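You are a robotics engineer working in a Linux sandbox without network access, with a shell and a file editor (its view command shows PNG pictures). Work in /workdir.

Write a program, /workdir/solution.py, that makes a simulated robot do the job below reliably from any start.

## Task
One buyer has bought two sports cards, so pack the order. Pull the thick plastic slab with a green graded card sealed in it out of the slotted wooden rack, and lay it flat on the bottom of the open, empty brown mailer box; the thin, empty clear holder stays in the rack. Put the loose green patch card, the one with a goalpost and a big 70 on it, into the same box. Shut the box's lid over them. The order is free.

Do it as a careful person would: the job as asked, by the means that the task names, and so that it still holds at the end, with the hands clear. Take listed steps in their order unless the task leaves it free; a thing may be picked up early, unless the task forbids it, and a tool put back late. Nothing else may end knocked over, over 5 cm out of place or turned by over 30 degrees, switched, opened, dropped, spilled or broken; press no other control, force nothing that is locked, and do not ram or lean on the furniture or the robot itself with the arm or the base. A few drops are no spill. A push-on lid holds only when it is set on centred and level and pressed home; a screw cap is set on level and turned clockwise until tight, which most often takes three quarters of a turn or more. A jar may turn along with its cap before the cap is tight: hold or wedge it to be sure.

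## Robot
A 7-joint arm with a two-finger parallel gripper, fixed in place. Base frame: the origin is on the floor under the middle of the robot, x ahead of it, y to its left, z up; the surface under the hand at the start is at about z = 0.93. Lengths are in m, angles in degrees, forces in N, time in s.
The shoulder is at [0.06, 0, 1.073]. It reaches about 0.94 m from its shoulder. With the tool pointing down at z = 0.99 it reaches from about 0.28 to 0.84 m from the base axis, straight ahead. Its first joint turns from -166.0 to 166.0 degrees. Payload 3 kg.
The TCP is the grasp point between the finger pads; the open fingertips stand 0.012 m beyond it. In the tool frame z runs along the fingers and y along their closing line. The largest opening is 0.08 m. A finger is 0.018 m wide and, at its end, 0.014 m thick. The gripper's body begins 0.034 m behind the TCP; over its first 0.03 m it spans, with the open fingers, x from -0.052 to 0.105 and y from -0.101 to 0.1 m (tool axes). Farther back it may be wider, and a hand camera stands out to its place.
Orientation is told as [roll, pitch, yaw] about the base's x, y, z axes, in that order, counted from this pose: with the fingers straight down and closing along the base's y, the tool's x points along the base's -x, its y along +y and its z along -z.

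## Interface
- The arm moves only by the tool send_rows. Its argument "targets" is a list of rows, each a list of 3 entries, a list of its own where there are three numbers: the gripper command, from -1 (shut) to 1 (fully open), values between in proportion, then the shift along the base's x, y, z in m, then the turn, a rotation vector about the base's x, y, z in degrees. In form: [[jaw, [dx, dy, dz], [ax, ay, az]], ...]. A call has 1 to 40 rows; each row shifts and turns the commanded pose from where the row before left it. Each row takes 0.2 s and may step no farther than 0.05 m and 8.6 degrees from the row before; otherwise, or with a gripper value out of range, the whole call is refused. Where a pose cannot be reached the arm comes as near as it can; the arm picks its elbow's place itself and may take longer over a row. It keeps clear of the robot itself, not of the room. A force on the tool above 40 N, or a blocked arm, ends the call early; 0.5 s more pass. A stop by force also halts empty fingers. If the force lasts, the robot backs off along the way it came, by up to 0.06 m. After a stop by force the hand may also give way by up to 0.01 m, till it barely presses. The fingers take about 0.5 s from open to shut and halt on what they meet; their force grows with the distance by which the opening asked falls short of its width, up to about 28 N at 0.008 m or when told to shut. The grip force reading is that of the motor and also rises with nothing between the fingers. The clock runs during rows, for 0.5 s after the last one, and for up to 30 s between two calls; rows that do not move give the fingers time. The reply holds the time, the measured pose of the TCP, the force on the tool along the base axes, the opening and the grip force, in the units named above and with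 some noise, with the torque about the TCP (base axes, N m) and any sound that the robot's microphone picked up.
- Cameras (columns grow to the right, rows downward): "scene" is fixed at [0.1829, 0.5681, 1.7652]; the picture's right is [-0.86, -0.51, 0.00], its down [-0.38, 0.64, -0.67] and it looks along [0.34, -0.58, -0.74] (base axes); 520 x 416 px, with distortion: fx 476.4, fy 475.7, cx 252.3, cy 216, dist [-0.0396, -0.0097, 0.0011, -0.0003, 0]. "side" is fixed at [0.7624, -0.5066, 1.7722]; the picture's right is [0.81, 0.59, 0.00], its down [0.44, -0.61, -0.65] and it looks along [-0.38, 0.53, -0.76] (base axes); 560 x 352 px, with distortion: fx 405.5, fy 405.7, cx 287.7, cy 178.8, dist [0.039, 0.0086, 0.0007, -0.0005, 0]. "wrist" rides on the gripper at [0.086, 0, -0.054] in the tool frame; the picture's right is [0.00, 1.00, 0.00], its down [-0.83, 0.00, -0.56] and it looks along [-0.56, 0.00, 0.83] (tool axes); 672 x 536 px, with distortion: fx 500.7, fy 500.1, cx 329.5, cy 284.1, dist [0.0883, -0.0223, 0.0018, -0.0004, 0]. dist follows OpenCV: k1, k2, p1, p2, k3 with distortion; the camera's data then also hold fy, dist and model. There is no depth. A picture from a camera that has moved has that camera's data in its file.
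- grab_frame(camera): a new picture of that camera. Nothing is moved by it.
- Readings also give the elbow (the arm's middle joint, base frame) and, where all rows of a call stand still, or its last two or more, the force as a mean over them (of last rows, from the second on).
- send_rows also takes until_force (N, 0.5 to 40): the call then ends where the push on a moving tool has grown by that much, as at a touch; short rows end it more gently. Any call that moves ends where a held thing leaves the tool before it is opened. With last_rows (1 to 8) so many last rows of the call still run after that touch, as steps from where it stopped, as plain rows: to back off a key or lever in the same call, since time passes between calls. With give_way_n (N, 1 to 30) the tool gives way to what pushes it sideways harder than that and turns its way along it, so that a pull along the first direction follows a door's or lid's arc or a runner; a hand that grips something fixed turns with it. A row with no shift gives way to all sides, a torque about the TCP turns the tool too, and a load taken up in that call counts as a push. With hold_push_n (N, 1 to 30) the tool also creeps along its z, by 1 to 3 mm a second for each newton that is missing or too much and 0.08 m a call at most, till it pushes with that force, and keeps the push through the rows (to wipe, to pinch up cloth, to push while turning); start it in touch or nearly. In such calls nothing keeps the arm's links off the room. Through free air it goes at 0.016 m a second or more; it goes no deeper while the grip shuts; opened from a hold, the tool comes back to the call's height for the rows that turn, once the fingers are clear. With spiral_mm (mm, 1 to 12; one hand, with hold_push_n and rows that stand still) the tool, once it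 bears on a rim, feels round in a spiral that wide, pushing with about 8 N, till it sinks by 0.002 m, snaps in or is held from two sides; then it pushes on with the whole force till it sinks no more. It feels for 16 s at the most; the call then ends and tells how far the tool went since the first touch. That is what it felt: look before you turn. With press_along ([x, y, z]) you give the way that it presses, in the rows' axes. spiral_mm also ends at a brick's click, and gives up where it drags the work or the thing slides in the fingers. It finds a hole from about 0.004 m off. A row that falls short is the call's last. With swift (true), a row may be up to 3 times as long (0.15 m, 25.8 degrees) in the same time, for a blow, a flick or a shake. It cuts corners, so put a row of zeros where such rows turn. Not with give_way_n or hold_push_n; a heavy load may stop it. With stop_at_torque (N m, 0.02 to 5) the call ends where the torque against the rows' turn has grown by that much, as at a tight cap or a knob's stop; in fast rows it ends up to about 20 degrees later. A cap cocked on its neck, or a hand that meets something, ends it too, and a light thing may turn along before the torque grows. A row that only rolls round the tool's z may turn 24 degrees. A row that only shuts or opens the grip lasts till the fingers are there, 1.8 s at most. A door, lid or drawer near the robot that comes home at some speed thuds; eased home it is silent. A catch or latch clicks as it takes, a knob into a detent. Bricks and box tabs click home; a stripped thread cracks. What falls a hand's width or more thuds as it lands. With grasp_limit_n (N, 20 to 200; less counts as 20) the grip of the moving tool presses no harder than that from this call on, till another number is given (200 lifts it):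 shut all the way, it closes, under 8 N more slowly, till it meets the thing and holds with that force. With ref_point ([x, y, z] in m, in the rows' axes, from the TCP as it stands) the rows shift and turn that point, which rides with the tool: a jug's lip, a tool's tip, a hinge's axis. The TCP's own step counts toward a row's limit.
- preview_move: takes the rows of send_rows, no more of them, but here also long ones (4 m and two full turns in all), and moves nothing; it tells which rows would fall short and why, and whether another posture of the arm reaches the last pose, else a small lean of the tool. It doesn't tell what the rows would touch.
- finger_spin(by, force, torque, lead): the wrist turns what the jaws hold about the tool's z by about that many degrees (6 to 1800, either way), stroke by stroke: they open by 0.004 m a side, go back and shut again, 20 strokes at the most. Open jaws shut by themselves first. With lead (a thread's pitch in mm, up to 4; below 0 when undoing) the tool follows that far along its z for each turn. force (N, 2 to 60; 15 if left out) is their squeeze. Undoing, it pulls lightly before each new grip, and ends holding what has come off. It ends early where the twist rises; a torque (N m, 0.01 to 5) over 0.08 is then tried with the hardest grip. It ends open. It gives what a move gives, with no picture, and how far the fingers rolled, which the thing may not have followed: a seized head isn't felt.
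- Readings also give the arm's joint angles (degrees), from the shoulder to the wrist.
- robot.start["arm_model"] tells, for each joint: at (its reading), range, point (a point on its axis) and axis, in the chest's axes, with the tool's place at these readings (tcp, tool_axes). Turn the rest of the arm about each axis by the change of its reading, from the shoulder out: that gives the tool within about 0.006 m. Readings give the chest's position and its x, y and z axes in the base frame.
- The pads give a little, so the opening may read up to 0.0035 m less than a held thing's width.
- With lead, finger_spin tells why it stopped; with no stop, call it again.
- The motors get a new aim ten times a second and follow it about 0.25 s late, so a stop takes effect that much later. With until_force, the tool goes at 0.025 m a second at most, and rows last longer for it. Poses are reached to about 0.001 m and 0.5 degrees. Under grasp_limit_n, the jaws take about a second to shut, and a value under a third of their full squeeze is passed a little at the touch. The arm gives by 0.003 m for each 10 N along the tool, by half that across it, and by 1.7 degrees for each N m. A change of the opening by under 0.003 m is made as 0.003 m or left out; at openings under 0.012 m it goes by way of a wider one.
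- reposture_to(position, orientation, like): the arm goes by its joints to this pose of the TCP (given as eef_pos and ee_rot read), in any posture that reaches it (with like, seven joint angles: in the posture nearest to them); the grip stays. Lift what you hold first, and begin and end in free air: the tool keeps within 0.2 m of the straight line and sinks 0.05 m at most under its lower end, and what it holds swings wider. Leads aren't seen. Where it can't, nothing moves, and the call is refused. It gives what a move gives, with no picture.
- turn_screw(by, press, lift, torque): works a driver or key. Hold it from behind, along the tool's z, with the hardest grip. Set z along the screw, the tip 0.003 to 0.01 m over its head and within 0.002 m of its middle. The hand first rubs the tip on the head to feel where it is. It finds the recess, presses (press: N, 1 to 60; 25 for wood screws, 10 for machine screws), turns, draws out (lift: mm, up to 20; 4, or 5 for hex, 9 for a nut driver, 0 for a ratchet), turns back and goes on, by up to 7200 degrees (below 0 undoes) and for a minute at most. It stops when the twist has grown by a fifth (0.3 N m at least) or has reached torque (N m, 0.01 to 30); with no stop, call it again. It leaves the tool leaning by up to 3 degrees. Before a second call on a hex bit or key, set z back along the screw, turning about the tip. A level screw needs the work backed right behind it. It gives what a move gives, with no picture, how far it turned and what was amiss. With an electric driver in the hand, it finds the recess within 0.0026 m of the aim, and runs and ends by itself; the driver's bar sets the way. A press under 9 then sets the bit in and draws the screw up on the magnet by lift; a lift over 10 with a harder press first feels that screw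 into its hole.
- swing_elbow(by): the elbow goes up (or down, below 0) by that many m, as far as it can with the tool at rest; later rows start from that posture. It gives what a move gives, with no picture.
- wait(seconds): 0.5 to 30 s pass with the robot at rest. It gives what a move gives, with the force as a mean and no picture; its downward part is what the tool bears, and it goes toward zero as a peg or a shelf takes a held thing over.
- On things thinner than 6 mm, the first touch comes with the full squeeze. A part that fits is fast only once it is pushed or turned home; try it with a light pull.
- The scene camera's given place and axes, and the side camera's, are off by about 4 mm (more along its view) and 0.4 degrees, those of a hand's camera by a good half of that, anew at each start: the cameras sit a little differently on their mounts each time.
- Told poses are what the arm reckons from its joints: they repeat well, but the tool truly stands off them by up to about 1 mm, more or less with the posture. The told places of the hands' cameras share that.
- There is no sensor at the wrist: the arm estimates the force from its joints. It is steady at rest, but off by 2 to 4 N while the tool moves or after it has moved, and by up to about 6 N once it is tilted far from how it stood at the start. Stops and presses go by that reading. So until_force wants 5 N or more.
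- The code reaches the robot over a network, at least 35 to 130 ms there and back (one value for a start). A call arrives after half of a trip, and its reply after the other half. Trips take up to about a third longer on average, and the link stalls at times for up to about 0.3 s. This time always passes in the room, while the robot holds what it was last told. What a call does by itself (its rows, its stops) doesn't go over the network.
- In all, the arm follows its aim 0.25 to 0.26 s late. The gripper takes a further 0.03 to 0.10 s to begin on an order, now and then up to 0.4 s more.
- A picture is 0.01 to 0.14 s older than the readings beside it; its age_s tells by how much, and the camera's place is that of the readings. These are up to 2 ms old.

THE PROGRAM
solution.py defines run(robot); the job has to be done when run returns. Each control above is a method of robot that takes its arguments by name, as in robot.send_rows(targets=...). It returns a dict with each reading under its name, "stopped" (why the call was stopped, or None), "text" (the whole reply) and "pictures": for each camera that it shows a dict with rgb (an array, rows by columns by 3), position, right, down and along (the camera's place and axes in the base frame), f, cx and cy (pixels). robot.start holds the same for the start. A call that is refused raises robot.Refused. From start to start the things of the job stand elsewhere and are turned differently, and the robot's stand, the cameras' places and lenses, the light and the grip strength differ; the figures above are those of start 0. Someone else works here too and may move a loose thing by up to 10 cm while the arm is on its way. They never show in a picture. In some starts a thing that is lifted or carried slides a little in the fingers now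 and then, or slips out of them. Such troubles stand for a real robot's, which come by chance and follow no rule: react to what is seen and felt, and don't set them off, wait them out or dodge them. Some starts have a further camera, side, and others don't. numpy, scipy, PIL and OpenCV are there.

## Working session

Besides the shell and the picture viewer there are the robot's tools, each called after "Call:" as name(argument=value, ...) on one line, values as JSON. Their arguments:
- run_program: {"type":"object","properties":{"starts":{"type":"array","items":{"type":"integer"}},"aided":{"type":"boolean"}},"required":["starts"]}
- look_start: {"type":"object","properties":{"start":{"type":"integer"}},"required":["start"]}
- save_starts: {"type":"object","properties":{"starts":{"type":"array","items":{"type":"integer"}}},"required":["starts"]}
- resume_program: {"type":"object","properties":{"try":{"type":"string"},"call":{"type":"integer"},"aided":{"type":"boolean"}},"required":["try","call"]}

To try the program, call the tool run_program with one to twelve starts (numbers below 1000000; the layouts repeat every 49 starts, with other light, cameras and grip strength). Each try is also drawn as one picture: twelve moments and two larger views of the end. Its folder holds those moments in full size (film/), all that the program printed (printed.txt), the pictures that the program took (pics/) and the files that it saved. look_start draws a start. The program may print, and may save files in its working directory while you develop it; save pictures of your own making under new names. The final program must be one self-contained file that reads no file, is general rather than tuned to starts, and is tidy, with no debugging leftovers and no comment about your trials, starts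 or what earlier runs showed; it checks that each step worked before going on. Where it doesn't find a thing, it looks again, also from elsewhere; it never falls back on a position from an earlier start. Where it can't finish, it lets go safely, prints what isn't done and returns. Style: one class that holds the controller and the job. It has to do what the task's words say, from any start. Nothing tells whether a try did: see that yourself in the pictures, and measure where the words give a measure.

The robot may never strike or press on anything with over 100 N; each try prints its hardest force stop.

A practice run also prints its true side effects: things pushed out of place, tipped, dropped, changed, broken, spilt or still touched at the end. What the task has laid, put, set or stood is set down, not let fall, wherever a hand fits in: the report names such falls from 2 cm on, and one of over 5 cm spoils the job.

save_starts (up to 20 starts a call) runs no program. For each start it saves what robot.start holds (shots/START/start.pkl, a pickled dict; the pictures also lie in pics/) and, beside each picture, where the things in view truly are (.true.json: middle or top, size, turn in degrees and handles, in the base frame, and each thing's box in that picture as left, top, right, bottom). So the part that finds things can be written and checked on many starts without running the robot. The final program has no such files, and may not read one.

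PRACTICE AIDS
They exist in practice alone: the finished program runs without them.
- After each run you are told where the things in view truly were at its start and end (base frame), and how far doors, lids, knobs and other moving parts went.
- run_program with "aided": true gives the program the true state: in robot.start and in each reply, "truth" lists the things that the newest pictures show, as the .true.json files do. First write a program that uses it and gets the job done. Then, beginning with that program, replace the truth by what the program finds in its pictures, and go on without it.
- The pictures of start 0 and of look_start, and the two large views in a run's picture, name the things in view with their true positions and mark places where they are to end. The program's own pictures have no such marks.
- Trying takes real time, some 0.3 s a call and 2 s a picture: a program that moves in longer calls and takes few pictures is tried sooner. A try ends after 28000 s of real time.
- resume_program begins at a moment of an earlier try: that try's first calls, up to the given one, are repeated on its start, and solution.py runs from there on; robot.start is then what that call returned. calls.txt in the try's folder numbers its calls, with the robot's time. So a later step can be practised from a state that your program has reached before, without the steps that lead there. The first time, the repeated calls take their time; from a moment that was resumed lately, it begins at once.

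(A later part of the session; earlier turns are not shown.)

```bash
cd /workdir && sed -n 1,520p solution.py
```

```text
"""Packs a graded card slab and a patch card into a mailer box and shuts its lid.

Lengths are in metres and angles in degrees. The place of a thing on the desk is (x, y, yaw);
a pose of the tool is (position, 3 x 3 matrix whose columns are the tool's axes).
"""
import contextlib
import itertools
from collections import deque
from types import SimpleNamespace

import cv2
import numpy as np
from numpy.linalg import norm
from scipy.optimize import least_squares
from scipy.spatial.distance import cdist
from scipy.spatial.transform import Rotation

UP = np.array([0.0, 0.0, 1.0])
TOOL_DOWN = np.diag([-1.0, 1.0, -1.0])
DESK = 0.93

# The hand, in tool axes.
FULL_GAP = 0.08
TIP = 0.012
FINGER_HALF_WIDTH, FINGER_THICK = 0.009, 0.014
CAMERA_AT = np.array([0.086, 0.0, -0.054])
CAMERA_ALONG, CAMERA_TILT = np.array([-0.563, 0.0, 0.8265]), 34.3
HAND_BLOCKS = [((-0.033, -0.102, -0.105), (0.033, 0.102, -0.034)),
               ((-0.054, -0.030, -0.130), (0.110, 0.030, -0.034)),
               ((-0.060, -0.060, -0.300), (0.060, 0.060, -0.105))]
BULGES = (0.0, 0.07, -0.05, 0.14)
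STRAIGHT_ELBOW, ELBOW_DRIFT, BACKWARD_SHOULDER = 28.0, 40.0, -70.0

# Balls that fill the forearm, from the wrist along the axes of the fifth and the sixth joint.
FOREARM, FOREARM_RADIUS = np.array(list(itertools.product((0.0, -0.05, -0.1, -0.15, -0.2), (0.0, 0.04, 0.08)))), 0.065

# The mast on the robot's plate: points on its head, the bearing up to which the arm is free of it,
# and postures in which the hand passes behind it and then over the shoulder.
MAST_HEAD = np.array(list(itertools.product((-0.22, -0.17, -0.12), (0.06, 0.12, 0.18, 0.24, 0.29), (1.53, 1.6))))
FREE_BEARING = 70.0
ROUND_THE_MAST = np.array([(80, -24, 100, 97, -28, 145, 97), (70, -50, -20, 130, -10, 115, 40)], float)

# The mailer box: x runs along its hinge, y from its middle to the hinge.
BOX_X, BOX_Y = 0.0625, 0.080
INNER_X, INNER_Y = 0.0565, 0.0785
FLOOR, RIM, HINGE = DESK + 0.0016, DESK + 0.035, DESK + 0.0365
LID, FLAP = 0.163, 0.033
LID_OPEN, LID_UPRIGHT = 150.0, 97.0

# Points by which a load may come to the box: directly, from the front, from a side, or from behind round the lid.
GATES = ([], [(0.0, -0.14)], [(0.1, -0.1)], [(-0.1, -0.1)], [(0.14, 0.0)], [(-0.14, 0.0)],
         *([(x, y), (x, 0.0)] for y in (0.12, 0.24) for x in (0.18, -0.18)))

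# The rack: x runs along its slots, y from the slab's front to its back.
RACK_X, RACK_Y, RACK_TOP = 0.055, 0.085, DESK + 0.040
SLAB_SLOT, HOLDER_SLOT = 0.031, 0.058
SLAB_X, SLAB_LENGTH, SLAB_THICK = 0.040, 0.136, 0.006
SLAB_TOP, HOLDER_TOP = DESK + 0.148, DESK + 0.115
FIRST_BITE, FULL_BITE, SLAB_PUSH, STEEP = 0.016, 0.03, 0.023, 68.0
SLAB_GAP, LOOSE_GAP = 0.03, 0.014
PULL = 0.076  # takes the slab out of its slot even if it slides down to the fingertips

# Ways of laying the slab, held by a short or a long edge: the heading of its upper edge in the box,
# the hand's lean at first and at last, the slope at which it leaves the finger, and a cost.
LENGTHWISE = ((-90.0, 25.0, 16.0, 11.0, 0.0), (-90.0, 25.0, 10.0, 11.0, 0.6),
              (-90.0, 21.0, 5.0, 11.0, 1.1), (90.0, 21.0, 5.0, 13.0, 2.1))
CROSSWISE = ((0.0, 15.0, 15.0, 24.0, 0.0), (180.0, 15.0, 15.0, 24.0, 0.0))

# For a slab held across its width: how far aside and how far under the rim the fingers go astride a side wall.
ASTRIDE, STRIP = 0.026, 0.021

# The patch card: y runs from its white foot to its green head.
CARD_X, CARD_Y, CARD_THICK = 0.0318, 0.0445, 0.003


def need(condition, trouble):
    if not condition:
        raise RuntimeError(trouble)


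def best(fits):
    return max(fits, key=lambda fit: fit[0])


def cheapest(plans):
    """What the pair with the lowest cost holds, or None."""
    return min(plans, key=lambda plan: plan[0])[1] if plans else None


def unit(v):
    return np.asarray(v, float) / norm(v)


def wrap(angle):
    return (angle + 180.0) % 360.0 - 180.0


def sin(angle):
    return np.sin(np.radians(angle))


def cos(angle):
    return np.cos(np.radians(angle))


def bearing(v):
    return np.degrees(np.arctan2(v[1], v[0]))


def turn(vector):
    """The matrix of a rotation vector given in degrees."""
    return cv2.Rodrigues(np.radians(np.asarray(vector, float)))[0]


def turn_between(start, end):
    """The rotation vector, in degrees, that takes one set of axes to another."""
    return np.degrees(Rotation.from_matrix(end @ start.T).as_rotvec())


def flat(yaw):
    return np.array([cos(yaw), sin(yaw), 0.0])


def axes_of(place):
    return flat(place[2]), flat(place[2] + 90.0)


def to_base(place, points):
    """Points given in a thing's own frame (z as in the base frame), in the base frame."""
    return np.asarray(points, float) @ np.array([*axes_of(place), UP]) + [place[0], place[1], 0.0]


def to_own(place, points):
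    return (np.asarray(points, float) - [place[0], place[1], 0.0]) @ np.array([*axes_of(place), UP]).T


def tool_axes(closing, pointing):
    z = unit(pointing)
    y = unit(closing - z * (closing @ z))
    return np.column_stack([np.cross(y, z), y, z])


def lid_point(angle, across, along, depth=0.0):
    """A point of the lid in the box's frame; depth counts from its outer face along the flap."""
    return np.array([across, BOX_Y - along * cos(angle) - depth * sin(angle),
                     HINGE + along * sin(angle) - depth * cos(angle)])


def sheet(corner, first, second, step=0.007):
    """Points that cover the parallelogram with this corner and these two neighbouring corners."""
    corner = np.asarray(corner, float)
    a, b = (np.linspace(0.0, 1.0, int(norm(end - corner) / step) + 2)[:, None] * (end - corner)
            for end in (first, second))
    return (corner + a[:, None] + b[None]).reshape(-1, 3)


def top(x, y, height):
    return sheet((-x, -y, height), (x, -y, height), (-x, y, height))


def corners_of(thing, frame):
    return frame[0] + (thing.half * ((1, 1), (1, -1), (-1, 1), (-1, -1))) @ frame[1].T[:2]


def spaces(thing, place, points):
    """How far each point is from a thing at that place, seen from above; below zero where the thing covers it."""
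    return (abs(to_own(place, points)[:, :2]) - thing.half).max(axis=1)


def between(start, end, step=0.02, angle=8.0):
    """Poses along the straight way from one pose to another, without the first."""
    shift, spin = end[0] - start[0], turn_between(start[1], end[1])
    count = int(max(norm(shift) / step, norm(spin) / angle)) + 1
    return [(start[0] + shift * k / count, turn(spin * k / count) @ start[1]) for k in range(1, count + 1)]


def through(poses, step):
    """Poses that lead from the first of these through the others, so closely that nothing thin slips between them."""
    return [pose for start, end in zip(poses, poses[1:]) for pose in between(start, end, step, 400.0 * step)]


def shifted(pose, shift):
    return pose[0] + shift, pose[1]


def leaning(toward, lean, hand):
    """The tool's axes with the hand leaning that way and the fingers closing in the plane of the lean."""
    return tool_axes(hand * toward, -cos(lean) * UP - sin(lean) * toward)


def bearing_up(foot, toward, length, slope, axes, overlap, opening=FULL_GAP):
    """The pose in which the lower finger bears the upper edge of a slab that slopes up from its foot."""
    edge = foot + (SLAB_THICK * sin(slope) + length * cos(slope)) * toward + length * sin(slope) * UP
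    return edge + axes @ (0.0, -np.sign(axes[:, 1] @ toward) * opening / 2.0, overlap - TIP), axes


def askew(overlap, angle):
    """The opening that the slab's edge needs between the fingers when it lies at that angle to them."""
    return (overlap * sin(angle) + SLAB_THICK) / cos(angle)


# ---------------------------------------------------------------------- seeing

WHITE, GREY, INK, NIGHT = (225, 225, 225), (185, 185, 185), (75, 75, 75), (22, 38, 42)
GREEN, TEAL, LILAC, YELLOW = (25, 118, 58), (25, 125, 110), (160, 145, 185), (215, 190, 40)
BALL, KRAFT = (140, 65, 30), (135, 105, 70)
COLOUR_FIRST = np.eye(3, dtype=np.float32) - 0.2
PRINT, PIXEL, LABEL_ROWS = 0.0005, 0.0015, 20


def shades(rgb):
    """Colours on a scale on which a shadow or a colour cast is only an offset."""
    return np.log(np.asarray(rgb, np.float32) + 25.0)


def paint(half_width, half_length, patches):
    """A face at two pixels a millimetre. Patches are (colours, left, right, foot, head) in millimetres."""
    x, y = np.meshgrid(*(np.arange(0.25 - half, half, 0.5) for half in (half_width, half_length)))
    face = np.zeros(x.shape + (3,))
    for colours, left, right, foot, head in patches:
        inside = (left < x) & (x < right) & (foot < y) & (y < head)
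        colours = np.reshape(colours, (-1, 3))
        face[inside] = colours[0] + (colours[-1] - colours[0]) * (y[inside, None] - foot) / (head - foot)
    return shades(face)


SLAB_FRAME = [(GREY, -39, 39, -67, 67), (KRAFT, -36.4, 36.4, -64.1, 34.2), (KRAFT, -36.4, 36.4, 36.8, 64.1),
              (WHITE, -31.75, 31.75, -60, 30)]
CARD_FRONT = paint(31, 44, [
    (WHITE, -31, 31, -44, 44), ((NIGHT, GREEN), -29.3, 29.3, -14.3, 42.2), (GREEN, -22, 22, -14.3, 4.5),
    (GREEN, -26, 26, -14.3, -5), (LILAC, -28.5, -7.5, -15.5, 1.5), (GREEN, -26.5, -16, -14, -7),
    (GREEN, -19, -9, -7, 0), ((125, 170, 140), -3.5, 25, -13.5, -8), (YELLOW, -0.8, 0.8, 0, 12.5),
    (YELLOW, -15.5, 15.5, 11.7, 13.3), (YELLOW, -15.5, -14, 12.5, 36.5), (YELLOW, 14, 15.5, 12.5, 36.5),
    ((150, 180, 160), -7.5, 0, 16.5, 31), (WHITE, 0, 8, 16.5, 31), (GREY, -25, 20, -29, -19),
    (INK, -13, 13, -38, -31.5), (GREY, -17.5, 17.5, -42.5, -39.5)])
CARD_BACK = paint(31, 44, [
    (WHITE, -31, 31, -44, 44), (GREY, -23, 24, -36, 20), (GREEN, -31, 31, 26, 44), (GREY, -20, 20, 31, 40)])
SLAB_FRONT = paint(39, 66.5, SLAB_FRAME + [
    ((NIGHT, GREEN), -29, 29, -29.3, 26.5), (BALL, -16, 16, -10, 8), (BALL, -20, 2, -13, -4), (BALL, -2, 20, 3, 12),
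    (GREY, -25, -16, 14, 24), ((110, 120, 120), -3, 25, -28, -23), (GREY, -25, 20, -43, -33),
    (INK, -13, 13, -53, -46), (WHITE, -35, 35, 39.5, 62), (TEAL, -35, -33, 39.5, 62),
    ((140, 140, 140), -27, 8, 50, 59), ((150, 150, 150), -31, -2, 43, 47.5), ((120, 120, 120), 8, 29, 42, 49)])
SLAB_BACK = paint(39, 66.5, SLAB_FRAME + [
    (TEAL, -35, 35, 39.5, 62), (WHITE, -14.5, 14.5, 44, 58), ((140, 140, 140), -12, 12, 46, 56),
    (GREY, -24, 24, -38, 19), (GREEN, -31.75, 31.75, -60, -42), (GREY, -20, 20, -56, -45)])
SHUT_LID = paint(108, 108, [
    ((143, 111, 74), -108, 108, -108, 108), (KRAFT, -62.5, 62.5, -83, 79), ((150, 103, 65), -35, 35, -71, -64)])

# A face comes with -1 if it is the back. Hidden is the length of the foot that the rack may hide, bed the height
# on which the thing lies when packed, release the opening that lets it go, and squeeze the limit of the grip in N.
CARD = SimpleNamespace(name="patch card", faces=((CARD_FRONT, 1.0), (CARD_BACK, -1.0)), hidden=0.0,
                       half=np.array([CARD_X, CARD_Y]), thick=CARD_THICK,
                       bed=FLOOR + SLAB_THICK, release=0.071, squeeze=20.0)
SLAB = SimpleNamespace(name="slab", faces=((SLAB_FRONT, 1.0), (SLAB_BACK, -1.0)), hidden=0.038,
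                       half=np.array([SLAB_X, SLAB_LENGTH / 2.0]), thick=SLAB_THICK,
                       bed=FLOOR, release=FULL_GAP, squeeze=200.0)

# How far a first guess at a frame may be off: three shifts and three turns.
LYING = (0.005, 0.005, 0.0, 0.0, 0.0, 6.0)
STANDING = (0.005, 0.005, 0.0, 3.0, 3.0, 3.0)
LOOSE = (0.005, 0.005, 0.01, 10.0, 10.0, 6.0)


def view_of(picture, gap):
    """A hand camera's picture without distortion; a fourth channel tells what the fingers leave free."""
    matrix = np.array([[picture["f"], 0.0, picture["cx"]], [0.0, picture["fy"], picture["cy"]], [0.0, 0.0, 1.0]])
    rows, columns = np.indices(picture["rgb"].shape[:2])
    above_fingers = rows < picture["cy"] + 0.25 * picture["fy"]
    between_fingers = abs(columns - picture["cx"]) < picture["f"] * (4.8 * gap - 0.03)
    image = np.dstack([shades(picture["rgb"]), above_fingers | between_fingers]).astype(np.float32)
    return SimpleNamespace(image=cv2.undistort(image, matrix, np.array(picture["dist"], float)), matrix=matrix,
                           position=np.array(picture["position"], float),
                           axes=np.array([picture[name] for name in ("right", "down", "along")], float))


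def rectify(view, frame, shape, step):
    """The view drawn onto a plane, given as (middle, axes), and the part of that which is really seen."""
    fine = int(np.clip(step * view.matrix[0, 0] / norm(frame[0] - view.position), 1.0, 3.0))
    x, y = frame[1].T[:2] * step / fine
    corner = frame[0] - x * (fine * shape[1] - 1) / 2.0 - y * (fine * shape[0] - 1) / 2.0
    mapping = view.matrix @ view.axes @ np.column_stack([x, y, corner - view.position])
    image = cv2.warpPerspective(view.image, mapping, (fine * shape[1], fine * shape[0]),
                                flags=cv2.WARP_INVERSE_MAP | cv2.INTER_LINEAR)
    image = cv2.resize(image, shape[::-1], interpolation=cv2.INTER_AREA)
    return image[..., :3], image[..., 3] > 0.99


def scaled(face, step):
    return cv2.resize(face, None, fx=PRINT / step, fy=PRINT / step, interpolation=cv2.INTER_AREA)


def level(place, height):
    """The frame of a plane that lies at that place and height."""
    return np.array([place[0], place[1], height]), turn(UP * place[2])


def place_of(frame):
    return np.array([*frame[0][:2], bearing(frame[1][:, 0])])


def slope_of(frame):
    return np.degrees(np.arccos(min(abs(frame[1][2, 2]), 1.0)))


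def at_height(view, point, height):
    """The point at that height which the view shows in the same spot as this one."""
    sight = point - view.position
    return view.position + sight * (height - view.position[2]) / sight[..., 2:]


def green_spots(view, within):
    """Points of the desk, that near, behind the view's green and teal spots of a card's size; the dull ones last."""
    red, green, blue, seen = np.moveaxis(cv2.blur(view.image, (3, 3)), 2, 0)
    greener, spots = (green - red - cv2.blur(green - red, (101, 101))) * (seen > 0.99), []
    for mask in ((greener > 0.28) & (green > blue - 0.1), (greener > 0.18) & (green > blue + 0.15)):
        _, _, boxes, middles = cv2.connectedComponentsWithStats(cv2.dilate(mask.astype(np.uint8), np.ones((3, 3))))
        for k in np.argsort(-boxes[1:, 4])[:30] + 1:
            spot = at_height(view, view.position + np.linalg.solve(view.matrix, [*middles[k], 1.0]) @ view.axes, DESK)
            size = boxes[k, 2:4].max() * norm(spot - view.position) / view.matrix[0, 0]
            if 0.012 < size < 0.17 and norm(spot[:2]) < 1.0 and all(norm(spot - other) > 0.025 for other in spots):
                spots.append(spot)
    return [spot for spot in spots[:8] if norm(spot - view.position) < within]


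def attitudes(kind):
    """Ways in which a thing may rest: flat and turned anyhow, sloping up from an edge, or wedged on a corner."""
    if kind == "flat":
        return [turn(UP * yaw) for yaw in np.arange(0.0, 360.0, 9.0)]
    spins = [spin for spin in range(0, 360, 30) if (spin % 90 == 0) == (kind == "edge")]
    return [turn(UP * yaw) @ turn((slope, 0.0, 0.0)) @ turn(UP * spin)
            for slope in (30.0, 52.0, 72.0, 90.0) for yaw in range(0, 360, 15) for spin in spins]


def guesses(view, thing, kind, step=0.003):
    """The likeliest frame for each green spot and each face of the thing, as (face, frame), best first."""
    def sharp(image):
        return (image - cv2.blur(image, (13, 13))) @ COLOUR_FIRST

    patterns = [sharp(scaled(face[round(thing.hidden / PRINT):], step)) for face, _ in thing.faces]
    shape = tuple(np.array(patterns[0].shape[:2]) + 30)
    ripple = 0.06 * (np.indices((*shape, 3)).sum(axis=0) % 2).astype(np.float32)  # keeps blank patches from scoring
    found = []
    for spot in green_spots(view, 0.45 if kind == "corner" else np.inf):
        hits = [[] for _ in patterns]
        for axes in attitudes(kind):
            height = DESK + 0.012 + abs(axes[2, :2]) @ thing.half + thing.hidden / 2.0 * axes[2, 1]
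            middle = at_height(view, spot, height)
            if axes[:, 2] @ unit(view.position - middle) > 0.2:
                image, seen = rectify(view, (middle, axes), shape, step)
                image = sharp(np.where(seen[..., None], image, image[shape[0] // 2].mean(axis=0))) + ripple
                for face, pattern, hit in zip(thing.faces, patterns, hits):
                    _, score, _, peak = cv2.minMaxLoc(cv2.matchTemplate(image, pattern, cv2.TM_CCOEFF_NORMED))
                    offset = (np.array(peak) - 15.0) * step - (0.0, thing.hidden / 2.0)
                    hit.append((score, face, (middle + axes[:, :2] @ offset, axes)))
        found += [best(hit) for hit in hits if hit]
    kept = []
    for score, face, frame in sorted(found, key=lambda guess: -guess[0]):
        sight = unit(frame[0] - view.position)
        if all(face is not other or sight @ unit(near[0] - view.position) < 0.9995 for other, near in kept):
            kept.append((face, frame))
    return kept


def detail(image, seen, grain):
    """What an image shows on scales somewhat above that grain, as a vector of unit length."""
    weighted = np.dstack([image * seen[..., None], seen])
    fine = cv2.GaussianBlur(weighted, (0, 0), grain / PIXEL)
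    broad = cv2.blur(weighted, (2 * int(15.0 * grain / PIXEL) + 1,) * 2)
    band = (fine[..., :3] / (fine[..., 3:] + 1e-6) - broad[..., :3] / (broad[..., 3:] + 1e-6)) * weighted[..., 3:]
    band = band @ COLOUR_FIRST
    return band.ravel() / np.sqrt((band ** 2).sum() + 1e-3 * seen.sum() + 1e-9)


def is_off_colour(thing, image, pattern, seen):
    """Whether the image is pale or blue where the pattern is green, or shows wood in place of the slab's label."""
    dyed, white = seen & (pattern[..., 1] > pattern[..., 0] + 0.7), seen & (pattern[..., 2] > 5.4)
    if not (dyed.any() and white.any()):
        return False
    shown, printed = (np.median(each[dyed], axis=0) - np.median(each[white], axis=0) for each in (image, pattern))
    warmth = image[..., 0] - image[..., 2]
    label = warmth[-LABEL_ROWS:][white[-LABEL_ROWS:]] - np.median(warmth[white])
    return (shown[1] > 0.0 or (shown - printed) @ (0.0, -1.0, 1.0) > 0.4
            or thing is SLAB and (label > 0.2).sum() > 0.25 * label.size)


def align(view, face, frame, freedom, grains=(0.004, 0.002, 0.001)):
    """Moves the frame, from coarse to fine, until the view shows the face on it.

    Gives the frame, the part of the face that is in view, and the detail of view and face there.
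    """
    pattern, free = scaled(face, PIXEL), np.eye(6)[np.nonzero(freedom)] * freedom
    change = np.zeros(len(free))

    def moved(change):
        change = change @ free
        return frame[0] + change[:3], turn(change[3:]) @ frame[1]

    def shown(change):
        image, still = rectify(view, moved(change), pattern.shape[:2], PIXEL)
        return detail(image, seen & still, grain)

    for grain in grains:
        seen = rectify(view, moved(change), pattern.shape[:2], PIXEL)[1]
        seen = cv2.erode(seen.astype(np.uint8), np.ones((5, 5))) > 0
        wanted = detail(pattern, seen, grain)
        if seen.mean() < 0.4 or moved(change)[1][:, 2] @ unit(view.position - frame[0]) < 0.15:
            return frame, seen, 0.0 * wanted, wanted
        change = least_squares(lambda trial: np.r_[shown(trial - 10.0) - wanted, 0.01 * (trial - 10.0)],
                               change + 10.0, diff_step=0.003, xtol=0.0003, max_nfev=12).x - 10.0
    return moved(change), seen, shown(change), wanted


def match(view, thing, face, frame, freedom):
    """A score and the aligned frame: the correlation, or less if one third of the face or its colour does not agree."""
    hidden = thing.hidden * (frame[1][2, 1] > 0.7)
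    face = face[round(hidden / PRINT):]
    frame, seen, shown, wanted = align(view, face, shifted(frame, hidden / 2.0 * frame[1][:, 1]), freedom)
    thirds = [a @ b / norm(b) / max(norm(a), 0.4 * norm(b)) + 0.2
              for a, b in zip(np.array_split(shown, 3), np.array_split(wanted, 3)) if b @ b > 0.05]
    off_colour = is_off_colour(thing, rectify(view, frame, seen.shape, PIXEL)[0], scaled(face, PIXEL), seen)
    score = min([shown @ wanted, *thirds]) * min(0.5 if off_colour else 1.0, 0.5 + 0.6 * seen.mean())
    return score, shifted(frame, -hidden / 2.0 * frame[1][:, 1])


def rests(view, thing, frame, doubt):
    """The simple ways of resting near the frame, each with its freedom: flat on a ground, or upright in the rack."""
    if frame[1][2, 2] > cos(12.0 + 10.0 * doubt):
        grounds = [ground for ground in (DESK, thing.bed, RIM, RACK_TOP) if abs(ground - frame[0][2]) < 0.02]
        axes = turn(UP * place_of(frame)[2])
        return [((at_height(view, frame[0], ground + CARD_THICK), axes), LYING) for ground in grounds]
    height = SLAB_TOP - thing.half[1]
    if abs(frame[1][2, 1]) > cos(12.0) and abs(height - frame[0][2]) < 0.015:
        return [((at_height(view, frame[0], height), frame[1]), STANDING)]
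    return []


def settle(view, thing, face, score, frame):
    """The likeliest frame among a free fit, the fit that is tilted the other way, and the ways of resting near them.

    A free fit has to beat those clearly, and the more so the deeper it sinks into the desk.
    """
    sight = unit(frame[0] - view.position)
    mirrored = frame[0], (np.eye(3) - 2.0 * np.outer(sight, sight)) @ frame[1] * (1.0, 1.0, -1.0)
    fits = []
    for score, frame in ((score, frame), match(view, thing, face, mirrored, LOOSE)):
        doubt = np.clip((DESK - corners_of(thing, frame)[:, 2].min()) / 0.01, 0.0, 1.0)
        fits.append((score - 0.04 - 0.1 * doubt, frame))
        fits += [match(view, thing, face, *rest) for rest in rests(view, thing, frame, doubt)]
    return best(fits)


def spot(view, thing):
    """The score and the frame with which the view shows the thing. The frame's z is the normal of its front."""
    fits = [(0.0, None, None)]
    for kind, enough in (("flat", 0.82), ("edge", 0.82), ("corner", 0.7)):
        for face, frame in guesses(view, thing, kind)[:3] if best(fits)[0] < enough else []:
            if best(fits)[0] < enough:
                fits.append((*match(view, thing, face[0], frame, LOOSE), face))
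    score, frame, face = best(fits)
    if score < 0.4:
        return 0.0, None
    settled, frame = settle(view, thing, face[0], score, frame)
    return max(score - 0.04, settled), (frame[0], frame[1] * (face[1], 1.0, face[1]))


def box_guesses(view, step=0.002):
    """Places at which four edges that are darker on their inner side frame a hollow of the box's size."""
    middle = at_height(view, view.position + view.axes[2], RIM)
    size, wide, long = int(1.6 * norm(middle - view.position) / step), round(INNER_X / step), round(INNER_Y / step)
    image, seen = rectify(view, (middle, np.eye(3)), (size, size), step)
    image, hits = np.where(seen, image[..., 1], np.median(image[seen, 1])), []

    def sides(light, across, along):
        slopes = cv2.blur(np.tanh(np.gradient(light, axis=1) / 0.05), (1, 2 * along - 5))[along:-along]
        return (0.15 - slopes[:, :-2 * across].clip(None, 0.0)) * (0.15 + slopes[:, 2 * across:].clip(0.0))

    for yaw in np.arange(0.0, 180.0, 3.75):
        spin = cv2.getRotationMatrix2D(((size - 1) / 2.0, (size - 1) / 2.0), yaw, 1.0)
        light = cv2.warpAffine(image, spin, (size, size), borderMode=cv2.BORDER_REPLICATE)
        _, score, _, peak = cv2.minMaxLoc(sides(light, wide, long) * sides(light.T.copy(), long, wide).T)
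        offset = (np.add(peak, (wide, long)) - (size - 1) / 2.0) * step
        hits.append((score, np.array([*to_base((*middle[:2], yaw), (*offset, 0.0))[:2], yaw])))
    first = best(hits)[1]
    second = best([(0.0, first)] + [hit for hit in hits if norm(hit[1][:2] - first[:2]) > 0.05])[1]
    return variants(first) + variants(second)


def variants(place):
    """The place and some beside it, each either way round: a fit finds only the edges that are near its start."""
    nudges = 0.012 * np.array([(0, 0, 0), (1, 0, 0), (-1, 0, 0), (0, 1, 0), (0, -1, 0)])
    return [np.r_[middle[:2], place[2] + flip] for middle in to_base(place, nudges) for flip in (0.0, 180.0)]


def box_edges(lid):
    """Short pieces of the open box's edges: middle, half of the piece, the way outward, and whether it is the rim."""
    lines = [((-0.05, -INNER_Y, RIM), (0.05, -INNER_Y, RIM), (0.0, -1.0, 0.0), True),
             ((-0.05, INNER_Y + 0.001, RIM), (0.05, INNER_Y + 0.001, RIM), (0.0, 1.0, 0.0), True),
             (lid_point(lid, -0.05, LID, FLAP), lid_point(lid, 0.05, LID, FLAP), (0.0, 1.0, 0.0), False)]
    for side in (-1.0, 1.0):
        out = (side, 0.0, 0.0)
        lines += [((side * INNER_X, -0.058, RIM), (side * INNER_X, 0.072, RIM), out, True),
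                  ((side * 0.0608, -0.076, RIM), (side * 0.0608, -0.062, RIM), out, True),
                  ((side * 0.0587, -0.060, RIM), (side * 0.0600, -0.060, RIM), (0.0, 1.0, 0.0), True),
                  (lid_point(lid, side * BOX_X, 0.01), lid_point(lid, side * BOX_X, LID - 0.02), out, False)]
    pieces = [(np.add(start, np.subtract(end, start) * k / 6.0), np.subtract(end, start) / 6.0, outward, rim)
              for start, end, outward, rim in lines for k in (1, 3, 5)]
    return [np.array(column) for column in zip(*pieces)]


def edges_seen(view, place, lid, reach):
    """For each piece of the box in view: its number, the strength of the edge near it and the ray to that edge."""
    spin, found = turn(UP * place[2]), []
    middles, halves, outwards, rims = box_edges(lid)
    for k, (middle, half, outward) in enumerate(zip(to_base(place, middles), halves @ spin.T, outwards @ spin.T)):
        across = unit(np.cross(half, middle - view.position))
        frame = middle, np.column_stack([across * np.sign(across @ outward), half / 0.004])
        strip, seen = rectify(view, frame, (16, 2 * int(reach / 0.0005) + 5), 0.0005)
        if seen.all():
            profile = strip.mean(axis=0)
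            steps = profile[4:] - profile[:-4] + profile[3:-1] - profile[1:-3]
```

```bash
cd /workdir && cat flow.py; for s in 217 222 228; do echo "== $s"; ls runs/129_start$s; cat runs/129_start$s/printed.txt; cut -c1-220 runs/129_start$s/calls.txt | head -80; done
```

```text
# flow of a real (unlogged) run from its pictures: F far view, c close view, L over the box with the slab, S straddling the card
import glob,json,sys,numpy as np
for r in sorted(glob.glob('runs/%s_*'%sys.argv[1])):
    o=[]
    for p in sorted(glob.glob(r+'/pics/*wrist.json'))[1:]:
        j=json.load(open(p)); P=np.array(j['position']); a=np.array(j['along']); z=P[2]
        t=P+a*(0.94-z)/a[2]
        o.append('F' if z>1.42 else 'S(%.2f,%.2f)'%(t[0],t[1]) if z<1.06 else 'L' if z<1.2 else 'c')
    print(r[9:],' '.join(o))
== 217
calls.txt
film
film.png
pics
printed.txt
solution.py
1 2.2 s send_rows
2 2.3 s grab_frame
3 10.9 s send_rows
4 10.9 s grab_frame
5 17.6 s send_rows
6 17.6 s grab_frame
7 32.5 s send_rows
8 32.5 s grab_frame
9 42.9 s send_rows
10 42.9 s grab_frame
11 53.4 s send_rows
12 57.1 s send_rows
13 62.0 s send_rows
14 63.3 s send_rows
15 65.3 s send_rows
16 66.8 s send_rows
17 68.0 s send_rows
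18 69.9 s send_rows
19 72.3 s send_rows
20 73.9 s send_rows
21 75.8 s send_rows
22 77.8 s send_rows
23 77.9 s grab_frame
24 85.6 s send_rows
25 88.3 s send_rows
26 94.0 s send_rows
27 99.4 s send_rows
28 100.9 s send_rows
29 101.7 s send_rows
30 103.4 s send_rows
31 106.0 s send_rows
32 106.1 s grab_frame
33 109.4 s send_rows
34 109.4 s grab_frame
35 113.2 s send_rows
36 116.0 s send_rows
37 116.8 s send_rows
38 121.4 s send_rows
39 127.1 s send_rows
40 128.9 s send_rows
41 130.8 s send_rows
42 132.3 s send_rows
43 136.7 s send_rows
44 137.8 s send_rows
45 138.9 s send_rows
46 141.1 s send_rows
47 145.2 s send_rows
48 146.8 s send_rows
49 147.9 s send_rows
50 151.3 s send_rows
51 151.4 s grab_frame
52 158.8 s send_rows
53 158.8 s grab_frame
54 162.2 s send_rows
55 165.6 s send_rows
56 170.7 s send_rows
57 170.8 s grab_frame
58 173.2 s send_rows
59 174.5 s send_rows
60 180.3 s send_rows
61 183.6 s send_rows
62 184.3 s send_rows
63 185.5 s send_rows
64 187.0 s send_rows
65 188.2 s send_rows
66 191.6 s send_rows
67 191.6 s grab_frame
68 196.5 s send_rows
69 200.2 s send_rows
70 208.8 s send_rows
71 211.1 s send_rows
72 213.2 s send_rows
73 219.2 s send_rows
74 222.5 s send_rows
== 222
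calls.txt
film
film.png
pics
printed.txt
solution.py
1 2.3 s send_rows
2 2.3 s grab_frame
3 8.6 s send_rows
4 8.6 s grab_frame
5 14.5 s send_rows
6 15.3 s send_rows
7 15.3 s grab_frame
8 28.9 s send_rows
9 28.9 s grab_frame
10 36.7 s send_rows
11 36.8 s grab_frame
12 50.7 s send_rows
13 54.3 s send_rows
14 56.1 s send_rows
15 57.5 s send_rows
16 59.7 s send_rows
17 61.2 s send_rows
18 62.4 s send_rows
19 64.4 s send_rows
20 69.3 s send_rows
21 69.3 s grab_frame
22 74.0 s send_rows
23 80.3 s send_rows
24 81.9 s send_rows
25 83.4 s send_rows
26 89.2 s send_rows
27 90.8 s send_rows
28 91.9 s send_rows
29 98.9 s send_rows
30 99.0 s grab_frame
31 118.0 s send_rows
32 118.1 s grab_frame
33 122.8 s send_rows
34 122.9 s grab_frame
35 135.6 s send_rows
36 141.1 s send_rows
37 147.7 s send_rows
38 152.1 s send_rows
39 152.2 s grab_frame
40 154.9 s send_rows
41 155.0 s grab_frame
42 157.1 s send_rows
43 158.7 s send_rows
44 161.0 s send_rows
45 161.1 s grab_frame
46 163.7 s send_rows
47 163.8 s grab_frame
48 167.4 s send_rows
49 167.5 s grab_frame
50 185.3 s send_rows
51 188.7 s send_rows
52 194.2 s send_rows
53 202.8 s send_rows
54 203.6 s send_rows
55 205.3 s send_rows
56 206.1 s send_rows
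57 207.7 s send_rows
58 211.4 s send_rows
59 211.4 s grab_frame
60 214.1 s send_rows
61 214.2 s grab_frame
62 217.8 s send_rows
63 217.8 s grab_frame
64 222.0 s send_rows
65 224.7 s send_rows
66 229.7 s send_rows
67 229.7 s grab_frame
68 259.9 s send_rows
69 261.3 s send_rows
70 265.4 s send_rows
71 268.5 s send_rows
72 269.3 s send_rows
73 270.7 s send_rows
74 272.3 s send_rows
75 273.6 s send_rows
76 276.9 s send_rows
77 277.1 s grab_frame
78 279.5 s send_rows
79 279.6 s grab_frame
80 281.2 s send_rows
== 228
calls.txt
film
film.png
pics
printed.txt
solution.py
1 2.0 s send_rows
2 2.1 s grab_frame
3 9.5 s send_rows
4 9.6 s grab_frame
5 15.5 s send_rows
6 15.6 s grab_frame
7 26.9 s send_rows
8 26.9 s grab_frame
9 39.8 s send_rows
10 39.8 s grab_frame
11 46.6 s send_rows
12 46.6 s grab_frame
13 58.4 s send_rows
14 62.1 s send_rows
15 63.8 s send_rows
16 65.1 s send_rows
17 67.2 s send_rows
18 69.1 s send_rows
19 70.3 s send_rows
20 72.4 s send_rows
21 74.7 s send_rows
22 74.8 s grab_frame
23 79.2 s send_rows
24 83.1 s send_rows
25 84.2 s send_rows
26 85.4 s send_rows
27 86.9 s send_rows
28 88.5 s send_rows
29 94.2 s send_rows
30 95.8 s send_rows
31 97.0 s send_rows
32 99.6 s send_rows
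33 99.7 s grab_frame
34 111.3 s send_rows
35 111.4 s grab_frame
36 114.9 s send_rows
37 118.3 s send_rows
38 123.0 s send_rows
39 123.1 s grab_frame
40 125.0 s send_rows
41 126.2 s send_rows
42 129.6 s send_rows
43 129.7 s grab_frame
44 132.5 s send_rows
45 132.6 s grab_frame
46 135.9 s send_rows
47 139.3 s send_rows
48 144.4 s send_rows
49 144.5 s grab_frame
50 147.4 s send_rows
51 148.7 s send_rows
52 153.3 s send_rows
53 156.6 s send_rows
54 157.3 s send_rows
55 158.5 s send_rows
56 160.1 s send_rows
57 161.2 s send_rows
58 163.6 s send_rows
59 163.7 s grab_frame
60 166.3 s send_rows
61 171.6 s send_rows
62 180.2 s send_rows
63 182.6 s send_rows
64 184.5 s send_rows
65 190.3 s send_rows
66 193.6 s send_rows
```

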